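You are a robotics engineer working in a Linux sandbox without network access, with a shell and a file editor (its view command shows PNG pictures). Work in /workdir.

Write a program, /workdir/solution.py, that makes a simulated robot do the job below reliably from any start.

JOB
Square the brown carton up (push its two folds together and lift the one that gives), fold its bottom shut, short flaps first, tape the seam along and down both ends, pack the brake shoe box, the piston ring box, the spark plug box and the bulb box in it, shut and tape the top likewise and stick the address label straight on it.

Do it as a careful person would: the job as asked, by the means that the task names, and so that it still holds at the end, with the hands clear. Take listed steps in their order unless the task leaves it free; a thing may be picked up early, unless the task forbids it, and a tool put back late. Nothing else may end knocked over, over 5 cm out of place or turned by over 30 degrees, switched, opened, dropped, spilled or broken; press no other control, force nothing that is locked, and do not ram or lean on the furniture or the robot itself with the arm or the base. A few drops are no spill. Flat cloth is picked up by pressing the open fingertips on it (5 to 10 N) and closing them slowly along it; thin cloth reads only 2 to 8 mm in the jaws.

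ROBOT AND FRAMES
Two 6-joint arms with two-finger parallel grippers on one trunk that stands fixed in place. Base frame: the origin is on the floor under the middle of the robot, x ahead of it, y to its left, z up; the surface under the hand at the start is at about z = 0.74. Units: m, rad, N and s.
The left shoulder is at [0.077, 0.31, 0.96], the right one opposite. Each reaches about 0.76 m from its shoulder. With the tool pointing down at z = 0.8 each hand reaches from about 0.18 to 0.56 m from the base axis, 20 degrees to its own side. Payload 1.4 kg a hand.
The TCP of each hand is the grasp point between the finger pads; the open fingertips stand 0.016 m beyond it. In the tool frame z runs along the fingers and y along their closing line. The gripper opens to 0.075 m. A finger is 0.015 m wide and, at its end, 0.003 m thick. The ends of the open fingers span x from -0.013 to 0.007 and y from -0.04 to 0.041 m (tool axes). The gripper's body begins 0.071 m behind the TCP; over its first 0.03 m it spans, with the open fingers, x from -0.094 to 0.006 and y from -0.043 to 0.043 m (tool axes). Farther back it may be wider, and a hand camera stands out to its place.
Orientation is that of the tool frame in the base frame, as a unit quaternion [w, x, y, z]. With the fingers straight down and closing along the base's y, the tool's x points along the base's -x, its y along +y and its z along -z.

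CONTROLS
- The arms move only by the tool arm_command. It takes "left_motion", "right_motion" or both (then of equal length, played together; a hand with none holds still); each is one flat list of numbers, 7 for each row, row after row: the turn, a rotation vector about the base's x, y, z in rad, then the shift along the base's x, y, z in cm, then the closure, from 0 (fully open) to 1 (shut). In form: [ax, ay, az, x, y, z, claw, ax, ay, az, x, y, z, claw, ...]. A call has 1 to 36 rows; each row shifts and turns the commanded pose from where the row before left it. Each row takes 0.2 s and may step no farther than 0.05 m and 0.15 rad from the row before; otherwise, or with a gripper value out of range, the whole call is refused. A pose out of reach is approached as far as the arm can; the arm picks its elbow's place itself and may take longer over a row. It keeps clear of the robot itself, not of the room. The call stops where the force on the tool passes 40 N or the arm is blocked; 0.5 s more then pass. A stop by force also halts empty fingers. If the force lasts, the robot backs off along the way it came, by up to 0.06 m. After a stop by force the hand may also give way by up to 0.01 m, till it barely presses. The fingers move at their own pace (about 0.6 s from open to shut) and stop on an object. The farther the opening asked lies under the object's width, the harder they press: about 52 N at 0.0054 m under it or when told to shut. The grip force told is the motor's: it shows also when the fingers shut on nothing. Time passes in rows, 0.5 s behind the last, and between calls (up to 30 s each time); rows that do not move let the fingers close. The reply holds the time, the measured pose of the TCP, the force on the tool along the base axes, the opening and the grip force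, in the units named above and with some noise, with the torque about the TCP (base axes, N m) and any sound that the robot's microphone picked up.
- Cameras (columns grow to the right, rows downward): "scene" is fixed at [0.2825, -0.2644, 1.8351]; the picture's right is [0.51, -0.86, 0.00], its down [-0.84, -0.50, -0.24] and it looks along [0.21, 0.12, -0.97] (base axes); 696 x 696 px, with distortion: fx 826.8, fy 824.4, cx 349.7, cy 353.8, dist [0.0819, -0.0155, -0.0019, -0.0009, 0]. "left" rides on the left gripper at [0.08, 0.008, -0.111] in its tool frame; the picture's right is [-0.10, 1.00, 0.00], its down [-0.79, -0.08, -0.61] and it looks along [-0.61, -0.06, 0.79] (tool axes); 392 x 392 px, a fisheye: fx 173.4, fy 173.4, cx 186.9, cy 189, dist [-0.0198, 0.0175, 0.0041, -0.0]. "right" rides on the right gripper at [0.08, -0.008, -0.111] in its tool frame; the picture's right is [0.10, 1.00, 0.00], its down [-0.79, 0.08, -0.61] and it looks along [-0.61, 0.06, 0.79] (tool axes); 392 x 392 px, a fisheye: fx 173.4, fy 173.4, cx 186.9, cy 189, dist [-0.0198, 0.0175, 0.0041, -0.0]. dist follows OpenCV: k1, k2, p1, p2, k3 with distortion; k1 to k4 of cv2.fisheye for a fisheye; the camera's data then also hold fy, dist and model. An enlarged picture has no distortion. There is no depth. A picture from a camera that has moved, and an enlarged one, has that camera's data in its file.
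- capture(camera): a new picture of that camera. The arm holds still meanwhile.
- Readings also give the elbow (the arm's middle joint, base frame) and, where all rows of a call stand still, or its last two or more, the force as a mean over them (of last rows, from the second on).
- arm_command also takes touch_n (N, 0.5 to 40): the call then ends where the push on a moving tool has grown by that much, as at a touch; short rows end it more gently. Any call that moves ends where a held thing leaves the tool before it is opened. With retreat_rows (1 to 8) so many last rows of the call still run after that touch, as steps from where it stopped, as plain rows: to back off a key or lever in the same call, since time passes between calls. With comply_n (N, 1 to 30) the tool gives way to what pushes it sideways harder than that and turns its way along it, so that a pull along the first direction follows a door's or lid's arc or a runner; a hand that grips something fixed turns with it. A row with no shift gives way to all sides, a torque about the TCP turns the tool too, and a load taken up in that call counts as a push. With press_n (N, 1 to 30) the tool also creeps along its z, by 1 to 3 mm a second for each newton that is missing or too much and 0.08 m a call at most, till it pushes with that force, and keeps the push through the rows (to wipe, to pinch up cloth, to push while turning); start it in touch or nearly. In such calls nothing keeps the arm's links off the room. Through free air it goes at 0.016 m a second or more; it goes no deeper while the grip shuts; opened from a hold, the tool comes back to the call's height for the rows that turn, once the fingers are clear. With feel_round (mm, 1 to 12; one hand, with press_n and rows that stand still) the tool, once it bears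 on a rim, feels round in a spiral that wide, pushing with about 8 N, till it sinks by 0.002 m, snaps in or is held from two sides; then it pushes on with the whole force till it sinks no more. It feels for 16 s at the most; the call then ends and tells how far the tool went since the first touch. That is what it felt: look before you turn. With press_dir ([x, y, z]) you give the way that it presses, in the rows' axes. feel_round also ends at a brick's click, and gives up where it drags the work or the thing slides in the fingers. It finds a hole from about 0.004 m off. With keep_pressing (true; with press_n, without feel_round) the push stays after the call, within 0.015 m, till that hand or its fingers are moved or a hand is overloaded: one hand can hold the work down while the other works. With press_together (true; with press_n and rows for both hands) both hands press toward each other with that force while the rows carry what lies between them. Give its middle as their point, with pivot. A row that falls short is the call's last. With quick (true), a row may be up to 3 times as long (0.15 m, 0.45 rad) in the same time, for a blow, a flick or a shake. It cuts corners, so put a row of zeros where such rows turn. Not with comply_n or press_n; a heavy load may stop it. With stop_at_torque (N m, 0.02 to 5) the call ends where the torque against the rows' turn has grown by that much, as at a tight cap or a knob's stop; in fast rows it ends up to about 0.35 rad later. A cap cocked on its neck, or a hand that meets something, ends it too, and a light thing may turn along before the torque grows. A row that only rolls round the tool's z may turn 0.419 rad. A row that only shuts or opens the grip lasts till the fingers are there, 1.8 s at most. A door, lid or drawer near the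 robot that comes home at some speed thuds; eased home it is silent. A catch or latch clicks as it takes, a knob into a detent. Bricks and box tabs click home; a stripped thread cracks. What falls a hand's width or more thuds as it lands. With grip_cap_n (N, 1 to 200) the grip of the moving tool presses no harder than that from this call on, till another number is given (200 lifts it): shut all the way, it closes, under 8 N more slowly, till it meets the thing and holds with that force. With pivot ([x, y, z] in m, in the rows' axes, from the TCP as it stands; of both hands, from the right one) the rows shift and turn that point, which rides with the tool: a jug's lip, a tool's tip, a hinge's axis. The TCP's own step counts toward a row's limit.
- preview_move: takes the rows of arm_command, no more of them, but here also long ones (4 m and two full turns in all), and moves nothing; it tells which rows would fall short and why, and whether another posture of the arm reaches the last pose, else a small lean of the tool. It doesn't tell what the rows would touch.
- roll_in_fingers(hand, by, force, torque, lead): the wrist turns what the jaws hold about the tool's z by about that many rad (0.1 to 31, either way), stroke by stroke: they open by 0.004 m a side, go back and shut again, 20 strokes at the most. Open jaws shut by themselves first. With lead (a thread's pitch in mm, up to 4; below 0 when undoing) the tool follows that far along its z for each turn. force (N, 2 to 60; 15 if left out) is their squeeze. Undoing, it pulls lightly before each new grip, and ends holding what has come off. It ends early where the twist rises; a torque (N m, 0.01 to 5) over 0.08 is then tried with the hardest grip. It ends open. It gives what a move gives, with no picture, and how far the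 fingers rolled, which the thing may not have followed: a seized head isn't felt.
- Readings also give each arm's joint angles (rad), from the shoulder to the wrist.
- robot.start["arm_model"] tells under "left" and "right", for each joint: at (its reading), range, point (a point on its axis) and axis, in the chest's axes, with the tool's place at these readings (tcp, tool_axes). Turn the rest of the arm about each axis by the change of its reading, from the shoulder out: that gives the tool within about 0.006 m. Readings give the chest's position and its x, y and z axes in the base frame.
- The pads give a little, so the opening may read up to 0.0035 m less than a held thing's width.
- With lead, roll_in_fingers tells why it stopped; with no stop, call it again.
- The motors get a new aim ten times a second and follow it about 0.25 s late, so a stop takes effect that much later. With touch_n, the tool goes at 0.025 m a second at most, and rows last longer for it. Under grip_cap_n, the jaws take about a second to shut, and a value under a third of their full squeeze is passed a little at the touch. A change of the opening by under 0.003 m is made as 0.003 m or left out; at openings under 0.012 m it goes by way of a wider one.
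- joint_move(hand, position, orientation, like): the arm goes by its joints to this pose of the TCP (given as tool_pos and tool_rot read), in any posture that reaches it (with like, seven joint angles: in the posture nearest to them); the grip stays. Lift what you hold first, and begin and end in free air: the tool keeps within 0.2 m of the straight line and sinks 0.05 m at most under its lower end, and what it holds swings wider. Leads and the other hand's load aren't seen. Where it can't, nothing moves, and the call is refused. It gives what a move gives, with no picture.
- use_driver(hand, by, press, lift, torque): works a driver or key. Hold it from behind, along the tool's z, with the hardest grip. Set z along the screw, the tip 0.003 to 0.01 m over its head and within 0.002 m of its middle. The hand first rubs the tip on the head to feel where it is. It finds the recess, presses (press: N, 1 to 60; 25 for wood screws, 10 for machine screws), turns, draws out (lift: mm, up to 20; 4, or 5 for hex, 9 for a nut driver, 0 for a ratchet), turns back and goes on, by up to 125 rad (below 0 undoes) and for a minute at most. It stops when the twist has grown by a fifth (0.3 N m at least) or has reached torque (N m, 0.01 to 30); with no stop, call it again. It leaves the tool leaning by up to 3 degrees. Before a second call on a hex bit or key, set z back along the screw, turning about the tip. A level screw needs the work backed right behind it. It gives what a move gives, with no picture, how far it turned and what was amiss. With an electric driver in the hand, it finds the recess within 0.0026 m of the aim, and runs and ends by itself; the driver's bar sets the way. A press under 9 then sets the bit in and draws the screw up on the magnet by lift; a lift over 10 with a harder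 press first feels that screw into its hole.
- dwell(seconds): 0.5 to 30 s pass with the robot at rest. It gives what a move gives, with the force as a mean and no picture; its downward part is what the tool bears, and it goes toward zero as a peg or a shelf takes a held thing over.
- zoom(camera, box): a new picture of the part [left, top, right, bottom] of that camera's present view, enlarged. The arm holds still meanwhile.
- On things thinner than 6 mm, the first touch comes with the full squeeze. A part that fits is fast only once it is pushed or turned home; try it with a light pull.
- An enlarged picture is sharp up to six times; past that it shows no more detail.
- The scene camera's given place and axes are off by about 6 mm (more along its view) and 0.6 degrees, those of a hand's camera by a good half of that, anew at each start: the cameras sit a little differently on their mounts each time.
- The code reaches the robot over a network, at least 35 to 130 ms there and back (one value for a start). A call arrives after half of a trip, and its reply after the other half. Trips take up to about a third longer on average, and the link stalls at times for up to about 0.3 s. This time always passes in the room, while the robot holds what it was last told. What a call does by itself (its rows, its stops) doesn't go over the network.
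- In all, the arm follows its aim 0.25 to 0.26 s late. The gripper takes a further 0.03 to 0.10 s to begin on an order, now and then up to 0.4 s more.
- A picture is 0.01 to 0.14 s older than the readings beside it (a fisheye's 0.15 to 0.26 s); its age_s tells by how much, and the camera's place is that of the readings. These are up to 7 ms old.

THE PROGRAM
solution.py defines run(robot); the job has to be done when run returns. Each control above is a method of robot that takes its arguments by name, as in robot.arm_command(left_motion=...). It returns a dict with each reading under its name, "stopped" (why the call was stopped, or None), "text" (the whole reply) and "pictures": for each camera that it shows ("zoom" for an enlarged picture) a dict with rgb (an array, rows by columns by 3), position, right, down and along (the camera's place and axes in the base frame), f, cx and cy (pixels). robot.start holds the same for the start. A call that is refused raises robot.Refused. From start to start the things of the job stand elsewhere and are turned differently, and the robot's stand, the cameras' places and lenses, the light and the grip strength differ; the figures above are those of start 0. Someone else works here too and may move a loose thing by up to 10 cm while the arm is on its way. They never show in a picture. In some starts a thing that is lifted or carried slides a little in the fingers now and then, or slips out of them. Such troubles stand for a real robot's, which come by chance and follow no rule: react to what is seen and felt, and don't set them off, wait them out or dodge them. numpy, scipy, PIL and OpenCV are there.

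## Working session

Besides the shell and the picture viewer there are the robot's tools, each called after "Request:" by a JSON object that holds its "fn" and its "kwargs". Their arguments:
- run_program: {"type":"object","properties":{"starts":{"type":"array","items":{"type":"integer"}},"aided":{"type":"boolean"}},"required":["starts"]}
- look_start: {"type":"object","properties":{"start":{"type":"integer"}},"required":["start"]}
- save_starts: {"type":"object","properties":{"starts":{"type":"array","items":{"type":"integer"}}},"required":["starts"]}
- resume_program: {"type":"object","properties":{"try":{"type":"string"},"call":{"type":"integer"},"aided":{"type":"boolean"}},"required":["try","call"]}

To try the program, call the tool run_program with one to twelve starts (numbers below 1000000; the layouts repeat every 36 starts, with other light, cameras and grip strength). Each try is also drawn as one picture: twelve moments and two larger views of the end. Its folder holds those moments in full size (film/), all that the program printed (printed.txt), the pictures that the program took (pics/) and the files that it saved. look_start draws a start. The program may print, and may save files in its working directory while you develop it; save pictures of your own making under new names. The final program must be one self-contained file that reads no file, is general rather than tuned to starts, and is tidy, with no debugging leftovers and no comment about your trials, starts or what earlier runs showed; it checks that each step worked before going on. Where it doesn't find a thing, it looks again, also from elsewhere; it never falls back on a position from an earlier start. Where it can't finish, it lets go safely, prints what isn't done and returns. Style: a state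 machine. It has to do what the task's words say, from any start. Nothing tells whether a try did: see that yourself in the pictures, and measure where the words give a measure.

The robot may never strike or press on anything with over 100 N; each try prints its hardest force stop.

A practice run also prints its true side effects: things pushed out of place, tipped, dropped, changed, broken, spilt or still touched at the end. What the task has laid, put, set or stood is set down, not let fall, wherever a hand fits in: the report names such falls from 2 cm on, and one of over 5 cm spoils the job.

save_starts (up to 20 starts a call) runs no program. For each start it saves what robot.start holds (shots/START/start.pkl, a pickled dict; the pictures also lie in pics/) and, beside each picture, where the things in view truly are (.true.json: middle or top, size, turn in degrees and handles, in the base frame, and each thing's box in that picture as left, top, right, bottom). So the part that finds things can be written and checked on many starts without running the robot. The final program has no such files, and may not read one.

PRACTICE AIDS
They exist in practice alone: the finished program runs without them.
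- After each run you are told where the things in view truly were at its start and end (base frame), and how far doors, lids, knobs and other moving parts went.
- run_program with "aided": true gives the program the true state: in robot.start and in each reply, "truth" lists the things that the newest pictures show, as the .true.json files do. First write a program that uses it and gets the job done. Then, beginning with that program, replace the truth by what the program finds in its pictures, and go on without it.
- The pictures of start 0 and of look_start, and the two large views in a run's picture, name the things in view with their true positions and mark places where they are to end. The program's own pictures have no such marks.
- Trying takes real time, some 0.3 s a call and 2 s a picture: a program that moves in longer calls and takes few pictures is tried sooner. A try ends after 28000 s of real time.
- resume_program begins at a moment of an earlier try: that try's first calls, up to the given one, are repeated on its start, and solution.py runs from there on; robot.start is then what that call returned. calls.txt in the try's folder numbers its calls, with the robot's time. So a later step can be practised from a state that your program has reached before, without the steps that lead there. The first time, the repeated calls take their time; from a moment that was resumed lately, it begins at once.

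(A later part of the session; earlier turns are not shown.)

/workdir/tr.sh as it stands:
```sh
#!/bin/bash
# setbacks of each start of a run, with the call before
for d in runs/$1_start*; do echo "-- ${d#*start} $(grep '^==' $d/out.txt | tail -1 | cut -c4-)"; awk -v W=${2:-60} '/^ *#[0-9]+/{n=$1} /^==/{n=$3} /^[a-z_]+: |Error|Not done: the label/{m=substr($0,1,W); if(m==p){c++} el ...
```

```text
truly, at the start (base frame, m): brown carton middle [0.401, -0.091, 0.742], turned -82.0 degrees; brake shoe box middle [0.304, 0.188, 0.758], turned 19.0 degrees; brown carton inside top [0.357, -0.097, 0.828], turned -82.0 degrees; piston ring box middle [0.451, 0.114, 0.75], turned 153.0 degrees; spark plug box middle [0.601, 0.076, 0.752], turned 138.0 degrees; bulb box middle [0.353, 0.315, 0.759], turned 66.0 degrees; address label middle [0.587, 0.205, 0.815], turned -85.0 degrees; brown carton left bottom flap middle [0.307, -0.069, 0.749], turned to 0.0 degrees (shut 90.0, open 0.0); brown carton front bottom flap middle [0.308, -0.104, 0.742], turned to 0.0 degrees (shut 90.0, open 0.0); brown carton left wall middle [0.396, -0.056, 0.749], turned to 2.0 degrees (shut 90.0, open 0.0); brown carton back bottom flap middle [0.333, -0.273, 0.752], turned to 0.0 degrees (shut 90.0, open 0.0); brown carton back wall middle [0.425, -0.259, 0.752], turned to 178.0 degrees (shut 90.0, open 0.0); brown carton left top flap middle [0.485, -0.043, 0.749], turned to 0.0 degrees (shut 90.0, open 0.0); brown carton front top flap middle [0.494, -0.077, 0.742], turned to 0.0 degrees (shut 90.0, open 0.0); brown carton back top flap middle [0.518, -0.245, 0.752], turned to 0.0 degrees (shut 90.0, open 0.0)
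truly, at the end (base frame, m): brown carton middle [0.501, -0.103, 0.876], turned 98.0 degrees; brake shoe box middle [0.304, 0.188, 0.758], turned 19.0 degrees; brown carton inside top [0.415, -0.115, 0.921], turned 98.0 degrees; piston ring box middle [0.464, 0.379, 0.75], turned -168.0 degrees; spark plug box middle [0.46, 0.276, 0.752], turned 177.0 degrees; bulb box middle [0.353, 0.315, 0.759], turned 66.0 degrees; address label middle [0.587, 0.205, 0.815], turned -85.0 degrees; red tape gun middle [0.414, -0.481, 0.769], turned 42.0 degrees; brown carton left wall middle [0.433, -0.234, 0.876], turned to 88.6 degrees (shut 90.0, open 0.0); brown carton left bottom flap middle [0.428, -0.191, 0.923], turned to 89.8 degrees (shut 90.0, open 0.0); brown carton left top flap middle [0.433, -0.233, 0.787], turned to 0.9 degrees (shut 90.0, open 0.0); brown carton back wall middle [0.329, -0.125, 0.876], turned to 91.4 degrees (shut 90.0, open 0.0); brown carton back bottom flap middle [0.372, -0.118, 0.927], turned to 90.0 degrees (shut 90.0, open 0.0); brown carton back top flap middle [0.329, -0.125, 0.783], turned to 0.0 degrees (shut 90.0, open 0.0)
truly, parts that move: brown carton left bottom flap turns from 90 (shut) to 0 (open) degrees: 0 at the start, 0 to 126.9 on the way, 89.8 at the end; brown carton front bottom flap turns from 90 (shut) to 0 (open) degrees: 0 at the start, 0 to 90.3 on the way, 89.1 at the end; brown carton left wall turns from 90 (shut) to 0 (open) degrees: 2 at the start, 2 to 135 on the way, 88.6 at the end; brown carton back bottom flap turns from 90 (shut) to 0 (open) degrees: 0 at the start, -7.7 to 90.3 on the way, 90 at the end; brown carton back wall turns from 90 (shut) to 0 (open) degrees: 178 at the start, 45 to 178 on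 the way, 91.4 at the end; brown carton left top flap turns from 90 (shut) to 0 (open) degrees: 0 at the start, 0 to 2.1 on the way, 0.9 at the end; brown carton front top flap turns from 90 (shut) to 0 (open) degrees: 0 at the start, -4.7 to 1.5 on the way, 1.5 at the end; brown carton back top flap turns from 90 (shut) to 0 (open) degrees: 0 at the start, 0 to 4.1 on the way, 0 at the end

start 11: the program ran to its end; ended at 644 s after 274 calls; force stops 0; side effects: none; picture: runs/106_start11/film.png
truly, at the start (base frame, m): brown carton middle [0.4, -0.171, 0.742], turned -82.0 degrees; brake shoe box middle [0.468, 0.074, 0.758], turned 110.0 degrees; brown carton inside top [0.356, -0.177, 0.828], turned -82.0 degrees; piston ring box middle [0.33, 0.227, 0.75], turned 51.0 degrees; spark plug box middle [0.465, 0.208, 0.752], turned -60.0 degrees; bulb box middle [0.625, 0.037, 0.759], turned -157.0 degrees; address label middle [0.63, 0.155, 0.815], turned -57.0 degrees; brown carton front bottom flap middle [0.307, -0.184, 0.742], turned to 0.0 degrees (shut 90.0, open 0.0); brown carton left bottom flap middle [0.306, -0.149, 0.749], turned to 0.0 degrees (shut 90.0, open 0.0); brown carton left wall middle [0.395, -0.136, 0.749], turned to 2.0 degrees (shut 90.0, open 0.0); brown carton back bottom flap middle [0.331, -0.352, 0.752], turned to 0.0 degrees (shut 90.0, open 0.0); brown carton back wall middle [0.424, -0.339, 0.752], turned to 178.0 degrees (shut 90.0, open 0.0); brown carton left top flap middle [0.484, -0.124, 0.749], turned to 0.0 degrees (shut 90.0, open 0.0); brown carton front top flap middle [0.493, -0.158, 0.742], turned to 0.0 degrees (shut 90.0, open 0.0); brown carton back top flap middle [0.517, -0.326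, 0.752], turned to 0.0 degrees (shut 90.0, open 0.0); leaflet middle [0.733, -0.264, 0.873], turned -105.0 degrees
truly, at the end (base frame, m): brown carton middle [0.5, -0.095, 0.876], turned 97.0 degrees; brake shoe box middle [0.443, 0.332, 0.758], turned -174.0 degrees; brown carton inside top [0.414, -0.105, 0.921], turned 97.0 degrees; piston ring box middle [0.33, 0.227, 0.75], turned 51.0 degrees; spark plug box middle [0.465, 0.208, 0.752], turned -60.0 degrees; bulb box middle [0.386, 0.16, 0.759], turned 158.0 degrees; address label middle [0.63, 0.155, 0.815], turned -57.0 degrees; red tape gun middle [0.408, -0.475, 0.769], turned 40.0 degrees; brown carton left wall middle [0.428, -0.227, 0.876], turned to 90.7 degrees (shut 90.0, open 0.0); brown carton left bottom flap middle [0.423, -0.184, 0.923], turned to 89.8 degrees (shut 90.0, open 0.0); brown carton left top flap middle [0.428, -0.226, 0.787], turned to 1.0 degrees (shut 90.0, open 0.0); brown carton back wall middle [0.328, -0.117, 0.876], turned to 89.3 degrees (shut 90.0, open 0.0); brown carton back bottom flap middle [0.371, -0.112, 0.927], turned to 90.0 degrees (shut 90.0, open 0.0); brown carton back top flap middle [0.328, -0.117, 0.783], turned to 0.2 degrees (shut 90.0, open 0.0)
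truly, parts that move: brown carton front bottom flap turns from 90 (shut) to 0 (open) degrees: 0 at the start, 0 to 90.3 on the way, 88.1 at the end; brown carton left bottom flap turns from 90 (shut) to 0 (open) degrees: 0 at the start, 0 to 129.7 on the way, 89.8 at the end; brown carton left wall turns from 90 (shut) to 0 (open) degrees: 2 at the start, 2 to 135 on the way, 90.7 at the end; brown carton back bottom flap turns from 90 (shut) to 0 (open) degrees: 0 at the start, -7.7 to 90.3 on the way, 90 at the end; brown carton back wall turns from 90 (shut) to 0 (open) degrees: 178 at the start, 45 to 178 on the way, 89.3 at the end; brown carton left top flap turns from 90 (shut) to 0 (open) degrees: 0 at the start, 0 to 3.4 on the way, 1 at the end; brown carton front top flap turns from 90 (shut) to 0 (open) degrees: 0 at the start, -4.8 to 3.1 on the way, 2 at the end; brown carton back top flap turns from 90 (shut) to 0 (open) degrees: 0 at the start, -0.2 to 6.9 on the way, 0.2 at the end

start 14: the program ran to its end; ended at 746 s after 333 calls; force stops 2, the hardest at 40 N; side effects: none; picture: runs/106_start14/film.png
truly, at the start (base frame, m): brown carton middle [0.516, -0.13, 0.742], turned -74.0 degrees; brake shoe box middle [0.434, 0.148, 0.758], turned 128.0 degrees; brown carton inside top [0.473, -0.142, 0.828], turned -74.0 degrees; piston ring box middle [0.563, 0.116, 0.75], turned 140.0 degrees; spark plug box middle [0.432, 0.37, 0.752], turned -11.0 degrees; bulb box middle [0.541, 0.246, 0.759], turned 78.0 degrees; address label middle [0.646, 0.337, 0.815], turned -121.0 degrees; brown carton left bottom flap middle [0.42, -0.121, 0.749], turned to 0.0 degrees (shut 90.0, open 0.0); brown carton front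 bottom flap middle [0.426, -0.156, 0.742], turned to 0.0 degrees (shut 90.0, open 0.0); brown carton left wall middle [0.506, -0.096, 0.749], turned to 2.0 degrees (shut 90.0, open 0.0); brown carton back bottom flap middle [0.474, -0.319, 0.752], turned to 0.0 degrees (shut 90.0, open 0.0); brown carton left top flap middle [0.593, -0.071, 0.749], turned to 0.0 degrees (shut 90.0, open 0.0); brown carton front top flap middle [0.606, -0.103, 0.742], turned to 0.0 degrees (shut 90.0, open 0.0); brown carton back wall middle [0.564, -0.293, 0.752], turned to 178.0 degrees (shut 90.0, open 0.0)
truly, at the end (base frame, m): brown carton middle [0.284, -0.059, 0.876], turned -123.0 degrees; brake shoe box middle [0.42, 0.282, 0.758], turned 177.0 degrees; brown carton inside top [0.357, -0.107, 0.921], turned -123.0 degrees; piston ring box middle [0.392, 0.155, 0.75], turned 156.0 degrees; spark plug box middle [0.432, 0.37, 0.752], turned -11.0 degrees; bulb box middle [0.541, 0.246, 0.759], turned 78.0 degrees; address label middle [0.646, 0.337, 0.815], turned -121.0 degrees; brown carton right wall middle [0.291, -0.206, 0.876], turned to 91.9 degrees (shut 90.0, open 0.0); brown carton right bottom flap middle [0.314, -0.169, 0.924], turned to 88.8 degrees (shut 90.0, open 0.0); brown carton right top flap middle [0.286, -0.214, 0.788], turned to -12.7 degrees (shut 90.0, open 0.0); brown carton back bottom flap middle [0.433, -0.15, 0.97], turned to -1.2 degrees (shut 90.0, open 0.0); brown carton back wall middle [0.432, -0.15, 0.876], turned to 88.1 degrees (shut 90.0, open 0.0); brown carton front bottom flap middle [0.313, -0.078, 0.953], turned to 52.4 degrees (shut 90.0, open 0.0)
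truly, parts that move: brown carton left bottom flap turns from 90 (shut) to 0 (open) degrees: 0 at the start, -0.1 to 129.4 on the way, 86 at the end; brown carton front bottom flap turns from 90 (shut) to 0 (open) degrees: 0 at the start, -3.1 to 90.3 on the way, 52.4 at the end; brown carton left wall turns from 90 (shut) to 0 (open) degrees: 2 at the start, 2 to 135 on the way, 91.9 at the end; brown carton back bottom flap turns from 90 (shut) to 0 (open) degrees: 0 at the start, -14.8 to 6.8 on the way, -1.2 at the end; brown carton left top flap turns from 90 (shut) to 0 (open) degrees: 0 at the start, -24.7 to 2 on the way, 2 at the end; brown carton front top flap turns from 90 (shut) to 0 (open) degrees: 0 at the start, -1.5 to 1.5 on the way, 1.2 at the end; brown carton back wall turns from 90 (shut) to 0 (open) degrees: 178 at the start, 45 to 178 on the way, 88.1 at the end; brown carton back top flap turns from 90 (shut) to 0 (open) degrees: 0 at the start, -2.2 to 12.7 on the way, 1.1 at the end

start 15: the program ran to its end; ended at 695 s after 335 calls; force stops 1, the hardest at 40 N; side effects: none; picture: runs/106_start15/film.png
truly, at the start (base frame, m): brown carton middle [0.285, -0.199, 0.742], turned -72.0 degrees; brake shoe box middle [0.463, -0.038, 0.758], turned -20.0 degrees; brown carton inside top [0.243, -0.213, 0.828], turned -72.0 degrees; piston ring box middle [0.329, 0.172, 0.75], turned -23.0 degrees; spark plug box middle [0.625, -0.027, 0.752], turned 113.0 degrees; bulb box middle [0.28, 0.03, 0.759], turned 119.0 degrees; address label middle [0.522, 0.143, 0.815], turned -66.0 degrees; brown carton left wall middle [0.275, -0.165, 0.749], turned to 2.0 degrees (shut 90.0, open 0.0); brown carton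 back wall middle [0.338, -0.36, 0.752], turned to 178.0 degrees (shut 90.0, open 0.0); brown carton front bottom flap middle [0.196, -0.228, 0.742], turned to 0.0 degrees (shut 90.0, open 0.0); brown carton left bottom flap middle [0.189, -0.193, 0.749], turned to 0.0 degrees (shut 90.0, open 0.0); brown carton front top flap middle [0.375, -0.17, 0.742], turned to 0.0 degrees (shut 90.0, open 0.0); brown carton back bottom flap middle [0.249, -0.389, 0.752], turned to 0.0 degrees (shut 90.0, open 0.0); brown carton left top flap middle [0.36, -0.138, 0.749], turned to 0.0 degrees (shut 90.0, open 0.0); brown carton back top flap middle [0.427, -0.331, 0.752], turned to 0.0 degrees (shut 90.0, open 0.0); label feeder middle [0.546, 0.154, 0.777], turned -66.0 degrees
truly, at the end (base frame, m): brown carton middle [0.285, -0.199, 0.742], turned -72.0 degrees; brake shoe box middle [0.299, 0.287, 0.758], turned -3.0 degrees; brown carton inside top [0.243, -0.213, 0.828], turned -72.0 degrees; piston ring box middle [0.329, 0.172, 0.75], turned -23.0 degrees; spark plug box middle [0.55, 0.293, 0.752], turned 159.0 degrees; bulb box middle [0.434, 0.288, 0.759], turned 177.0 degrees; address label middle [0.522, 0.143, 0.815], turned -66.0 degrees; brown carton back bottom flap middle [0.249, -0.389, 0.752], turned to 0.0 degrees (shut 90.0, open 0.0); brown carton back wall middle [0.338, -0.36, 0.752], turned to 178.0 degrees (shut 90.0, open 0.0); brown carton right top flap middle [0.434, -0.366, 0.745], turned to -0.0 degrees (shut 90.0, open 0.0); brown carton back top flap middle [0.427, -0.331, 0.752], turned to 0.0 degrees (shut 90.0, open 0.0); brown carton front bottom flap middle [0.196, -0.228, 0.742], turned to 0.0 degrees (shut 90.0, open 0.0); brown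 carton left bottom flap middle [0.189, -0.193, 0.749], turned to 0.0 degrees (shut 90.0, open 0.0); red tape gun middle [0.462, -0.655, 0.769], turned -1.0 degrees; brown carton left wall middle [0.275, -0.165, 0.749], turned to 2.0 degrees (shut 90.0, open 0.0); brown carton front top flap middle [0.375, -0.17, 0.742], turned to 0.0 degrees (shut 90.0, open 0.0)
truly, parts that move: brown carton left wall turns from 90 (shut) to 0 (open) degrees: 2 at the start, 2 to 2 on the way, 2 at the end; brown carton back wall turns from 90 (shut) to 0 (open) degrees: 178 at the start, 178 to 178 on the way, 178 at the end; brown carton front bottom flap turns from 90 (shut) to 0 (open) degrees: 0 at the start, 0 to 0 on the way, 0 at the end; brown carton left bottom flap turns from 90 (shut) to 0 (open) degrees: 0 at the start, 0 to 0 on the way, 0 at the end; brown carton front top flap turns from 90 (shut) to 0 (open) degrees: 0 at the start, 0 to 0 on the way, 0 at the end; brown carton back bottom flap turns from 90 (shut) to 0 (open) degrees: 0 at the start, 0 to 0 on the way, 0 at the end; brown carton left top flap turns from 90 (shut) to 0 (open) degrees: 0 at the start, 0 to 0 on the way, 0 at the end; brown carton back top flap turns from 90 (shut) to 0 (open) degrees: 0 at the start, 0 to 0 on the way, 0 at the end

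start 17: the program ran to its end; ended at 723 s after 328 calls; force stops 0; side effects: none; picture: runs/106_start17/film.png
truly, at the start (base frame, m): brown carton middle [0.391, -0.129, 0.742], turned -80.0 degrees; brake shoe box middle [0.305, 0.06, 0.758], turned -170.0 degrees; brown carton inside top [0.347, -0.136, 0.828], turned -80.0 degrees; piston ring box middle [0.327, 0.247, 0.75], turned 83.0 degrees; spark plug box middle [0.573, 0.08, 0.752], turned -93.0 degrees; bulb box middle [0.417, 0.2, 0.759], turned 119.0 degrees; address label middle [0.531, 0.276, 0.815], turned -105.0 degrees; brown carton front bottom flap middle [0.299, -0.144, 0.742], turned to 0.0 degrees (shut 90.0, open 0.0); brown carton left bottom flap middle [0.297, -0.109, 0.749], turned to 0.0 degrees (shut 90.0, open 0.0); brown carton left wall middle [0.385, -0.094, 0.749], turned to 2.0 degrees (shut 90.0, open 0.0); brown carton back bottom flap middle [0.327, -0.312, 0.752], turned to 0.0 degrees (shut 90.0, open 0.0); brown carton back wall middle [0.42, -0.296, 0.752], turned to 178.0 degrees (shut 90.0, open 0.0); brown carton front top flap middle [0.484, -0.113, 0.742], turned to 0.0 degrees (shut 90.0, open 0.0); brown carton left top flap middle [0.474, -0.079, 0.749], turned to 0.0 degrees (shut 90.0, open 0.0); brown carton back top flap middle [0.512, -0.28, 0.752], turned to 0.0 degrees (shut 90.0, open 0.0); label feeder middle [0.556, 0.269, 0.777], turned -105.0 degrees
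truly, at the end (base frame, m): brown carton middle [0.513, -0.1, 0.876], turned 99.0 degrees; brake shoe box middle [0.406, 0.349, 0.758], turned -170.0 degrees; brown carton inside top [0.428, -0.114, 0.921], turned 99.0 degrees; piston ring box middle [0.327, 0.247, 0.75], turned 83.0 degrees; spark plug box middle [0.328, 0.154, 0.752], turned -31.0 degrees; bulb box middle [0.417, 0.2, 0.759], turned 119.0 degrees; address label middle [0.531, 0.276, 0.815], turned -105.0 degrees; red tape gun middle [0.421, -0.486, 0.769], turned 41.0 degrees; brown carton left wall middle [0.446, -0.234, 0.876], turned to 89.3 degrees (shut 90.0, open 0.0); brown carton left bottom flap middle [0.44, -0.191, 0.923], turned to 89.9 degrees (shut 90.0, open 0.0); brown carton back wall middle [0.341, -0.126, 0.876], turned to 90.7 degrees (shut 90.0, open 0.0); brown carton left top flap middle [0.446, -0.233, 0.787], turned to 1.0 degrees (shut 90.0, open 0.0); brown carton back bottom flap middle [0.384, -0.119, 0.927], turned to 90.1 degrees (shut 90.0, open 0.0); brown carton back top flap middle [0.342, -0.126, 0.783], turned to 0.4 degrees (shut 90.0, open 0.0)
truly, parts that move: brown carton front bottom flap turns from 90 (shut) to 0 (open) degrees: 0 at the start, 0 to 90.3 on the way, 90.2 at the end; brown carton left bottom flap turns from 90 (shut) to 0 (open) degrees: 0 at the start, 0 to 129.4 on the way, 89.9 at the end; brown carton left wall turns from 90 (shut) to 0 (open) degrees: 2 at the start, 2 to 135 on the way, 89.3 at the end; brown carton back bottom flap turns from 90 (shut) to 0 (open) degrees: 0 at the start, -8.1 to 90.3 on the way, 90.1 at the end; brown carton back wall turns from 90 (shut) to 0 (open) degrees: 178 at the start, 45 to 178 on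 the way, 90.7 at the end; brown carton front top flap turns from 90 (shut) to 0 (open) degrees: 0 at the start, -5.8 to 5.9 on the way, 1.9 at the end; brown carton left top flap turns from 90 (shut) to 0 (open) degrees: 0 at the start, 0 to 4.8 on the way, 1 at the end; brown carton back top flap turns from 90 (shut) to 0 (open) degrees: 0 at the start, -2 to 7 on the way, 0.4 at the end

start 18: the program ran to its end; ended at 404 s after 207 calls; force stops 0; side effects: none; picture: runs/106_start18/film.png
truly, at the start (base frame, m): brown carton middle [0.433, -0.183, 0.742], turned -69.0 degrees; brake shoe box middle [0.408, 0.177, 0.758], turned 136.0 degrees; brown carton inside top [0.391, -0.199, 0.828], turned -69.0 degrees; piston ring box middle [0.588, 0.184, 0.75], turned -102.0 degrees; spark plug box middle [0.461, 0.059, 0.752], turned 9.0 degrees; bulb box middle [0.67, -0.002, 0.759], turned -41.0 degrees; address label middle [0.718, 0.178, 0.815], turned -90.0 degrees; brown carton left bottom flap middle [0.337, -0.182, 0.749], turned to 0.0 degrees (shut 90.0, open 0.0); brown carton front bottom flap middle [0.345, -0.216, 0.742], turned to 0.0 degrees (shut 90.0, open 0.0); brown carton left wall middle [0.421, -0.15, 0.749], turned to 2.0 degrees (shut 90.0, open 0.0); brown carton back bottom flap middle [0.406, -0.375, 0.752], turned to 0.0 degrees (shut 90.0, open 0.0); brown carton left top flap middle [0.505, -0.119, 0.749], turned to 0.0 degrees (shut 90.0, open 0.0); brown carton front top flap middle [0.521, -0.15, 0.742], turned to 0.0 degrees (shut 90.0, open 0.0); brown carton back wall middle [0.493, -0.342, 0.752], turned to 178.0 degrees (shut 90.0, open 0.0); brown carton back top flap middle [0.581, -0.309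, 0.752], turned to 0.0 degrees (shut 90.0, open 0.0)
truly, at the end (base frame, m): brown carton middle [0.476, -0.235, 0.742], turned -73.0 degrees; brake shoe box middle [0.408, 0.177, 0.758], turned 136.0 degrees; brown carton inside top [0.434, -0.248, 0.828], turned -73.0 degrees; piston ring box middle [0.588, 0.184, 0.75], turned -102.0 degrees; spark plug box middle [0.428, 0.291, 0.752], turned -1.0 degrees; bulb box middle [0.571, 0.294, 0.759], turned 20.0 degrees; address label middle [0.718, 0.178, 0.815], turned -90.0 degrees; brown carton back bottom flap middle [0.437, -0.424, 0.752], turned to -1.1 degrees (shut 90.0, open 0.0); brown carton right bottom flap middle [0.451, -0.457, 0.746], turned to 1.1 degrees (shut 90.0, open 0.0); brown carton front bottom flap middle [0.387, -0.262, 0.742], turned to 0.0 degrees (shut 90.0, open 0.0); brown carton left bottom flap middle [0.38, -0.227, 0.749], turned to 0.1 degrees (shut 90.0, open 0.0); brown carton back wall middle [0.526, -0.397, 0.752], turned to 178.0 degrees (shut 90.0, open 0.0)
truly, parts that move: brown carton left bottom flap turns from 90 (shut) to 0 (open) degrees: 0 at the start, 0 to 0.1 on the way, 0.1 at the end; brown carton front bottom flap turns from 90 (shut) to 0 (open) degrees: 0 at the start, 0 to 0.1 on the way, 0 at the end; brown carton left wall turns from 90 (shut) to 0 (open) degrees: 2 at the start, 2 to 36.3 on the way, 2 at the end; brown carton back bottom flap turns from 90 (shut) to 0 (open) degrees: 0 at the start, -1.3 to 0.4 on the way, -1.1 at the end; brown carton left top flap turns from 90 (shut) to 0 (open) degrees: 0 at the start, 0 to 0.1 on the way, 0.1 at the end; brown carton front top flap turns from 90 (shut) to 0 (open) degrees: 0 at the start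, 0 to 0.3 on the way, 0.1 at the end; brown carton back wall turns from 90 (shut) to 0 (open) degrees: 178 at the start, 143.7 to 178 on the way, 178 at the end; brown carton back top flap turns from 90 (shut) to 0 (open) degrees: 0 at the start, 0 to 0.1 on the way, 0.1 at the end

start 21: the program ran to its end; ended at 706 s after 330 calls; force stops 1, the hardest at 40 N; side effects: none; picture: runs/106_start21/film.png
truly, at the start (base frame, m): brown carton middle [0.337, -0.182, 0.742], turned -70.0 degrees; brake shoe box middle [0.314, 0.203, 0.758], turned -117.0 degrees; brown carton inside top [0.295, -0.197, 0.828], turned -70.0 degrees; piston ring box middle [0.443, 0.1, 0.75], turned -21.0 degrees; spark plug box middle [0.372, 0.023, 0.752], turned 7.0 degrees; bulb box middle [0.563, 0.0, 0.759], turned -54.0 degrees; address label middle [0.663, 0.111, 0.815], turned -93.0 degrees; brown carton left wall middle [0.325, -0.149, 0.749], turned to 2.0 degrees (shut 90.0, open 0.0); brown carton left bottom flap middle [0.241, -0.18, 0.749], turned to 0.0 degrees (shut 90.0, open 0.0); brown carton front bottom flap middle [0.249, -0.214, 0.742], turned to 0.0 degrees (shut 90.0, open 0.0); brown carton left top flap middle [0.41, -0.118, 0.749], turned to 0.0 degrees (shut 90.0, open 0.0); brown carton front top flap middle [0.425, -0.15, 0.742], turned to 0.0 degrees (shut 90.0, open 0.0); brown carton back wall middle [0.396, -0.341, 0.752], turned to 178.0 degrees (shut 90.0, open 0.0); brown carton back bottom flap middle [0.307, -0.374, 0.752], turned to 0.0 degrees (shut 90.0, open 0.0); brown carton back top flap middle [0.484, -0.309, 0.752], turned to 0.0 degrees (shut 90.0, open 0.0); brown carton right wall middle [0.408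, -0.375, 0.745], turned to 2.0 degrees (shut 90.0, open 0.0)
truly, at the end (base frame, m): brown carton middle [0.303, -0.165, 0.876], turned -70.0 degrees; brake shoe box middle [0.314, 0.203, 0.758], turned -117.0 degrees; brown carton inside top [0.385, -0.135, 0.921], turned -70.0 degrees; piston ring box middle [0.441, 0.243, 0.75], turned 80.0 degrees; spark plug box middle [0.44, 0.347, 0.752], turned 7.0 degrees; bulb box middle [0.408, 0.145, 0.759], turned -25.0 degrees; address label middle [0.663, 0.111, 0.815], turned -93.0 degrees
truly, parts that move: brown carton left wall turns from 90 (shut) to 0 (open) degrees: 2 at the start, 2 to 135 on the way, 87.8 at the end; brown carton left bottom flap turns from 90 (shut) to 0 (open) degrees: 0 at the start, 0 to 128.1 on the way, 90 at the end; brown carton front bottom flap turns from 90 (shut) to 0 (open) degrees: 0 at the start, -2.6 to 90.3 on the way, 89.3 at the end; brown carton left top flap turns from 90 (shut) to 0 (open) degrees: 0 at the start, 0 to 4.7 on the way, 1 at the end; brown carton front top flap turns from 90 (shut) to 0 (open) degrees: 0 at the start, -1.2 to 4.7 on the way, 2.1 at the end; brown carton back wall turns from 90 (shut) to 0 (open) degrees: 178 at the start, 45 to 178 on the way, 92.2 at the end; brown carton back bottom flap turns from 90 (shut) to 0 (open) degrees: 0 at the start, -7.9 to 90.3 on the way, 90.3 at the end; brown carton back top flap turns from 90 (shut) to 0 (open) degrees: 0 at the start, -3.2 to 2 on the way, 2 at the end

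start 23: the program ran to its end; ended at 911 s after 459 calls; force stops 1, the hardest at 40 N; side effects: none; picture: runs/106_start23/film.png
truly, at the start (base frame, m): brown carton middle [0.35, -0.265, 0.742], turned -90.0 degrees; brake shoe box middle [0.235, -0.073, 0.758], turned 51.0 degrees; brown carton inside top [0.305, -0.265, 0.828], turned -90.0 degrees; piston ring box middle [0.408, 0.034, 0.75], turned 75.0 degrees; spark plug box middle [0.547, -0.082, 0.752], turned 130.0 degrees; bulb box middle [0.284, 0.115, 0.759], turned 99.0 degrees; address label middle [0.535, 0.05, 0.815], turned -90.0 degrees; brown carton front bottom flap middle [0.256, -0.265, 0.742], turned to 0.0 degrees (shut 90.0, open 0.0); brown carton left bottom flap middle [0.26, -0.23, 0.749], turned to 0.0 degrees (shut 90.0, open 0.0); brown carton back bottom flap middle [0.256, -0.435, 0.752], turned to 0.0 degrees (shut 90.0, open 0.0); brown carton back wall middle [0.35, -0.435, 0.752], turned to 178.0 degrees (shut 90.0, open 0.0); brown carton left wall middle [0.35, -0.23, 0.749], turned to 2.0 degrees (shut 90.0, open 0.0); brown carton front top flap middle [0.444, -0.265, 0.742], turned to 0.0 degrees (shut 90.0, open 0.0); brown carton left top flap middle [0.44, -0.23, 0.749], turned to 0.0 degrees (shut 90.0, open 0.0); brown carton back top flap middle [0.444, -0.435, 0.752], turned to 0.0 degrees (shut 90.0, open 0.0); red tape gun middle [0.384, -0.696, 0.769], turned 10.0 degrees
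truly, at the end (base frame, m): brown carton middle [0.374, -0.151, 0.876], turned -74.0 degrees; brake shoe box middle [0.37, 0.154, 0.758], turned -26.0 degrees; brown carton inside top [0.457, -0.127, 0.921], turned -74.0 degrees; piston ring box middle [0.535, 0.25, 0.75], turned -167.0 degrees; spark plug box middle [0.267, 0.157, 0.752], turned 124.0 degrees; bulb box middle [0.418, 0.23, 0.759], turned 168.0 degrees; address label middle [0.583, 0.207, 0.815], turned -155.0 degrees; red tape gun middle [0.41, -0.477, 0.769], turned 41.0 degrees; brown carton right wall middle [0.49, -0.242, 0.876], turned to 92.1 degrees (shut 90.0, open 0.0); brown carton right bottom flap middle [0.476, -0.201, 0.924], turned to 88.9 degrees (shut 90.0, open 0.0); brown carton front bottom flap middle [0.407, -0.142, 0.953], turned to 53.3 degrees (shut 90.0, open 0.0); brown carton right top flap middle [0.489, -0.242, 0.786], turned to 0.0 degrees (shut 90.0, open 0.0); brown carton front top flap middle [0.373, -0.151, 0.783], turned to -0.5 degrees (shut 90.0, open 0.0)
truly, parts that move: brown carton front bottom flap turns from 90 (shut) to 0 (open) degrees: 0 at the start, -2 to 90.3 on the way, 53.3 at the end; brown carton left bottom flap turns from 90 (shut) to 0 (open) degrees: 0 at the start, 0 to 128.7 on the way, 88.8 at the end; brown carton back bottom flap turns from 90 (shut) to 0 (open) degrees: 0 at the start, -7.1 to 90.3 on the way, 45.3 at the end; brown carton back wall turns from 90 (shut) to 0 (open) degrees: 178 at the start, 45 to 178 on the way, 87.9 at the end; brown carton left wall turns from 90 (shut) to 0 (open) degrees: 2 at the start, 2 to 135 on the way, 92.1 at the end; brown carton front top flap turns from 90 (shut) to 0 (open) degrees: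 0 at the start, -12.4 to 4.7 on the way, -0.5 at the end; brown carton left top flap turns from 90 (shut) to 0 (open) degrees: 0 at the start, -0.5 to 6.2 on the way, 0.9 at the end; brown carton back top flap turns from 90 (shut) to 0 (open) degrees: 0 at the start, -3 to 17.9 on the way, 7.7 at the end

start 0: the program ran to its end; ended at 884 s after 421 calls; force stops 2, the hardest at 41 N; side effects: none; picture: runs/106_start0/film.png
truly, at the start (base frame, m): brown carton middle [0.449, -0.187, 0.742], turned -71.0 degrees; brake shoe box middle [0.416, 0.172, 0.758], turned -19.0 degrees; brown carton inside top [0.406, -0.201, 0.828], turned -71.0 degrees; piston ring box middle [0.566, 0.178, 0.75], turned 164.0 degrees; spark plug box middle [0.46, 0.056, 0.752], turned 153.0 degrees; bulb box middle [0.629, 0.004, 0.759], turned 117.0 degrees; address label middle [0.664, 0.182, 0.815], turned -104.0 degrees; brown carton left bottom flap middle [0.352, -0.183, 0.749], turned to 0.0 degrees (shut 90.0, open 0.0); brown carton front bottom flap middle [0.36, -0.217, 0.742], turned to 0.0 degrees (shut 90.0, open 0.0); brown carton left wall middle [0.437, -0.153, 0.749], turned to 2.0 degrees (shut 90.0, open 0.0); brown carton left top flap middle [0.522, -0.124, 0.749], turned to 0.0 degrees (shut 90.0, open 0.0); brown carton front top flap middle [0.537, -0.156, 0.742], turned to 0.0 degrees (shut 90.0, open 0.0); brown carton back bottom flap middle [0.415, -0.378, 0.752], turned to 0.0 degrees (shut 90.0, open 0.0); brown carton back wall middle [0.504, -0.347, 0.752], turned to 178.0 degrees (shut 90.0, open 0.0); brown carton back top flap middle [0.593, -0.317, 0.752], turned to 0.0 degrees (shut 90.0, open 0.0)
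truly, at the end (base frame, m): brown carton middle [0.586, -0.07, 0.876], turned -63.0 degrees; brake shoe box middle [0.416, 0.172, 0.758], turned -19.0 degrees; piston ring box middle [0.566, 0.178, 0.75], turned 164.0 degrees; spark plug box middle [0.419, 0.351, 0.752], turned -172.0 degrees; bulb box middle [0.417, 0.275, 0.759], turned 173.0 degrees; address label middle [0.664, 0.182, 0.815], turned -104.0 degrees; red tape gun middle [0.529, -0.617, 0.769], turned 13.0 degrees
truly, parts that move: brown carton left bottom flap turns from 90 (shut) to 0 (open) degrees: 0 at the start, 0 to 126.7 on the way, 88.9 at the end; brown carton front bottom flap turns from 90 (shut) to 0 (open) degrees: 0 at the start, -2 to 90.3 on the way, 51.3 at the end; brown carton left wall turns from 90 (shut) to 0 (open) degrees: 2 at the start, 2 to 135 on the way, 87.7 at the end; brown carton left top flap turns from 90 (shut) to 0 (open) degrees: 0 at the start, -11.2 to 1.5 on the way, 1.4 at the end; brown carton front top flap turns from 90 (shut) to 0 (open) degrees: 0 at the start, -9.5 to 17.5 on the way, 5.4 at the end; brown carton back bottom flap turns from 90 (shut) to 0 (open) degrees: 0 at the start, -6.5 to 87.8 on the way, 51.2 at the end; brown carton back wall turns from 90 (shut) to 0 (open) degrees: 178 at the start, 45 to 178 on the way, 92.3 at the end; brown carton back top flap turns from 90 (shut) to 0 (open) degrees: 0 at the start, 0 to 17.7 on the way, 6.4 at the end
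```

```bash
cd /workdir && ./tr.sh 106 170
```

```text
-- 0 long_flaps #420 t884 r27
#116 square: a move was cut short: stopped in row 2 (right hand): force on tool passed its limit at 41 N (readings are from after the; #208 tape: left hand is not on seam x5; #348 long_flaps: a move was cut short: stopped in row 5 (left hand): force on tool passed its limit at 40 N (readings are from after ; #372 long_flaps: right hand does not get to its aim; #386 long_flaps: near flap is not in hand; #406 long_flaps: a move was cut short: stopped in row 3 (left hand): held thing left tool; commanded pose is now measured one
-- 1 clear #511 t1384 r34
#61 clear: items cannot be put in order x4
-- 11 tape #274 t644 r21
-- 14 long_flaps #333 t746 r21
#117 square: a move was cut short: stopped in row 17 (right hand): force on tool passed its limit at 40 N (readings are from after th; #136 square: a move was cut short: stopped in row 5 (right hand): force on tool passed its limit at 40 N (readings are from after the; #164 square: carton does not open; #256 tape: left hand is not on seam; #281 long_flaps: left hand does not get to its aim x2; #315 long_flaps: near flap is not in hand x2
-- 15 square #335 t695 r19
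#187 clear: a move was cut short: stopped in row 9 (right hand): force on tool passed its limit at 40 N (readings are from after the; #261 square: left hand does not get to its aim x4
-- 17 tape #328 t723 r22
#110 square: carton does not open
-- 18 square #207 t404 r12
#140 square: carton does not stay square; #159 square: a move was cut short: stopped in row 5 (right hand): arm was blocked (hand on something outside); commanded pose is now ; #171 square: right hand does not get to its aim; #200 square: carton does not open
-- 2 tape #294 t622 r19
-- 21 long_flaps #330 t706 r21
#134 square: a move was cut short: stopped in row 4 (right hand): force on tool passed its limit at 40 N (readings are from after the; #278 tape: tape is not on seam; #288 long_flaps: near flap is not in hand x4
-- 23 long_flaps #459 t911 r27
#254 tape: left hand is not on seam x2; #391 tape: a move was cut short: stopped in row 7 (left hand): force on tool passed its limit at 40 N (readings are from after ; #413 long_flaps: near flap is not in hand x4
-- 6 clear #1100 t1918 r46
#61 clear: items cannot be put in order x4
-- 9 tape #319 t728 r23
```

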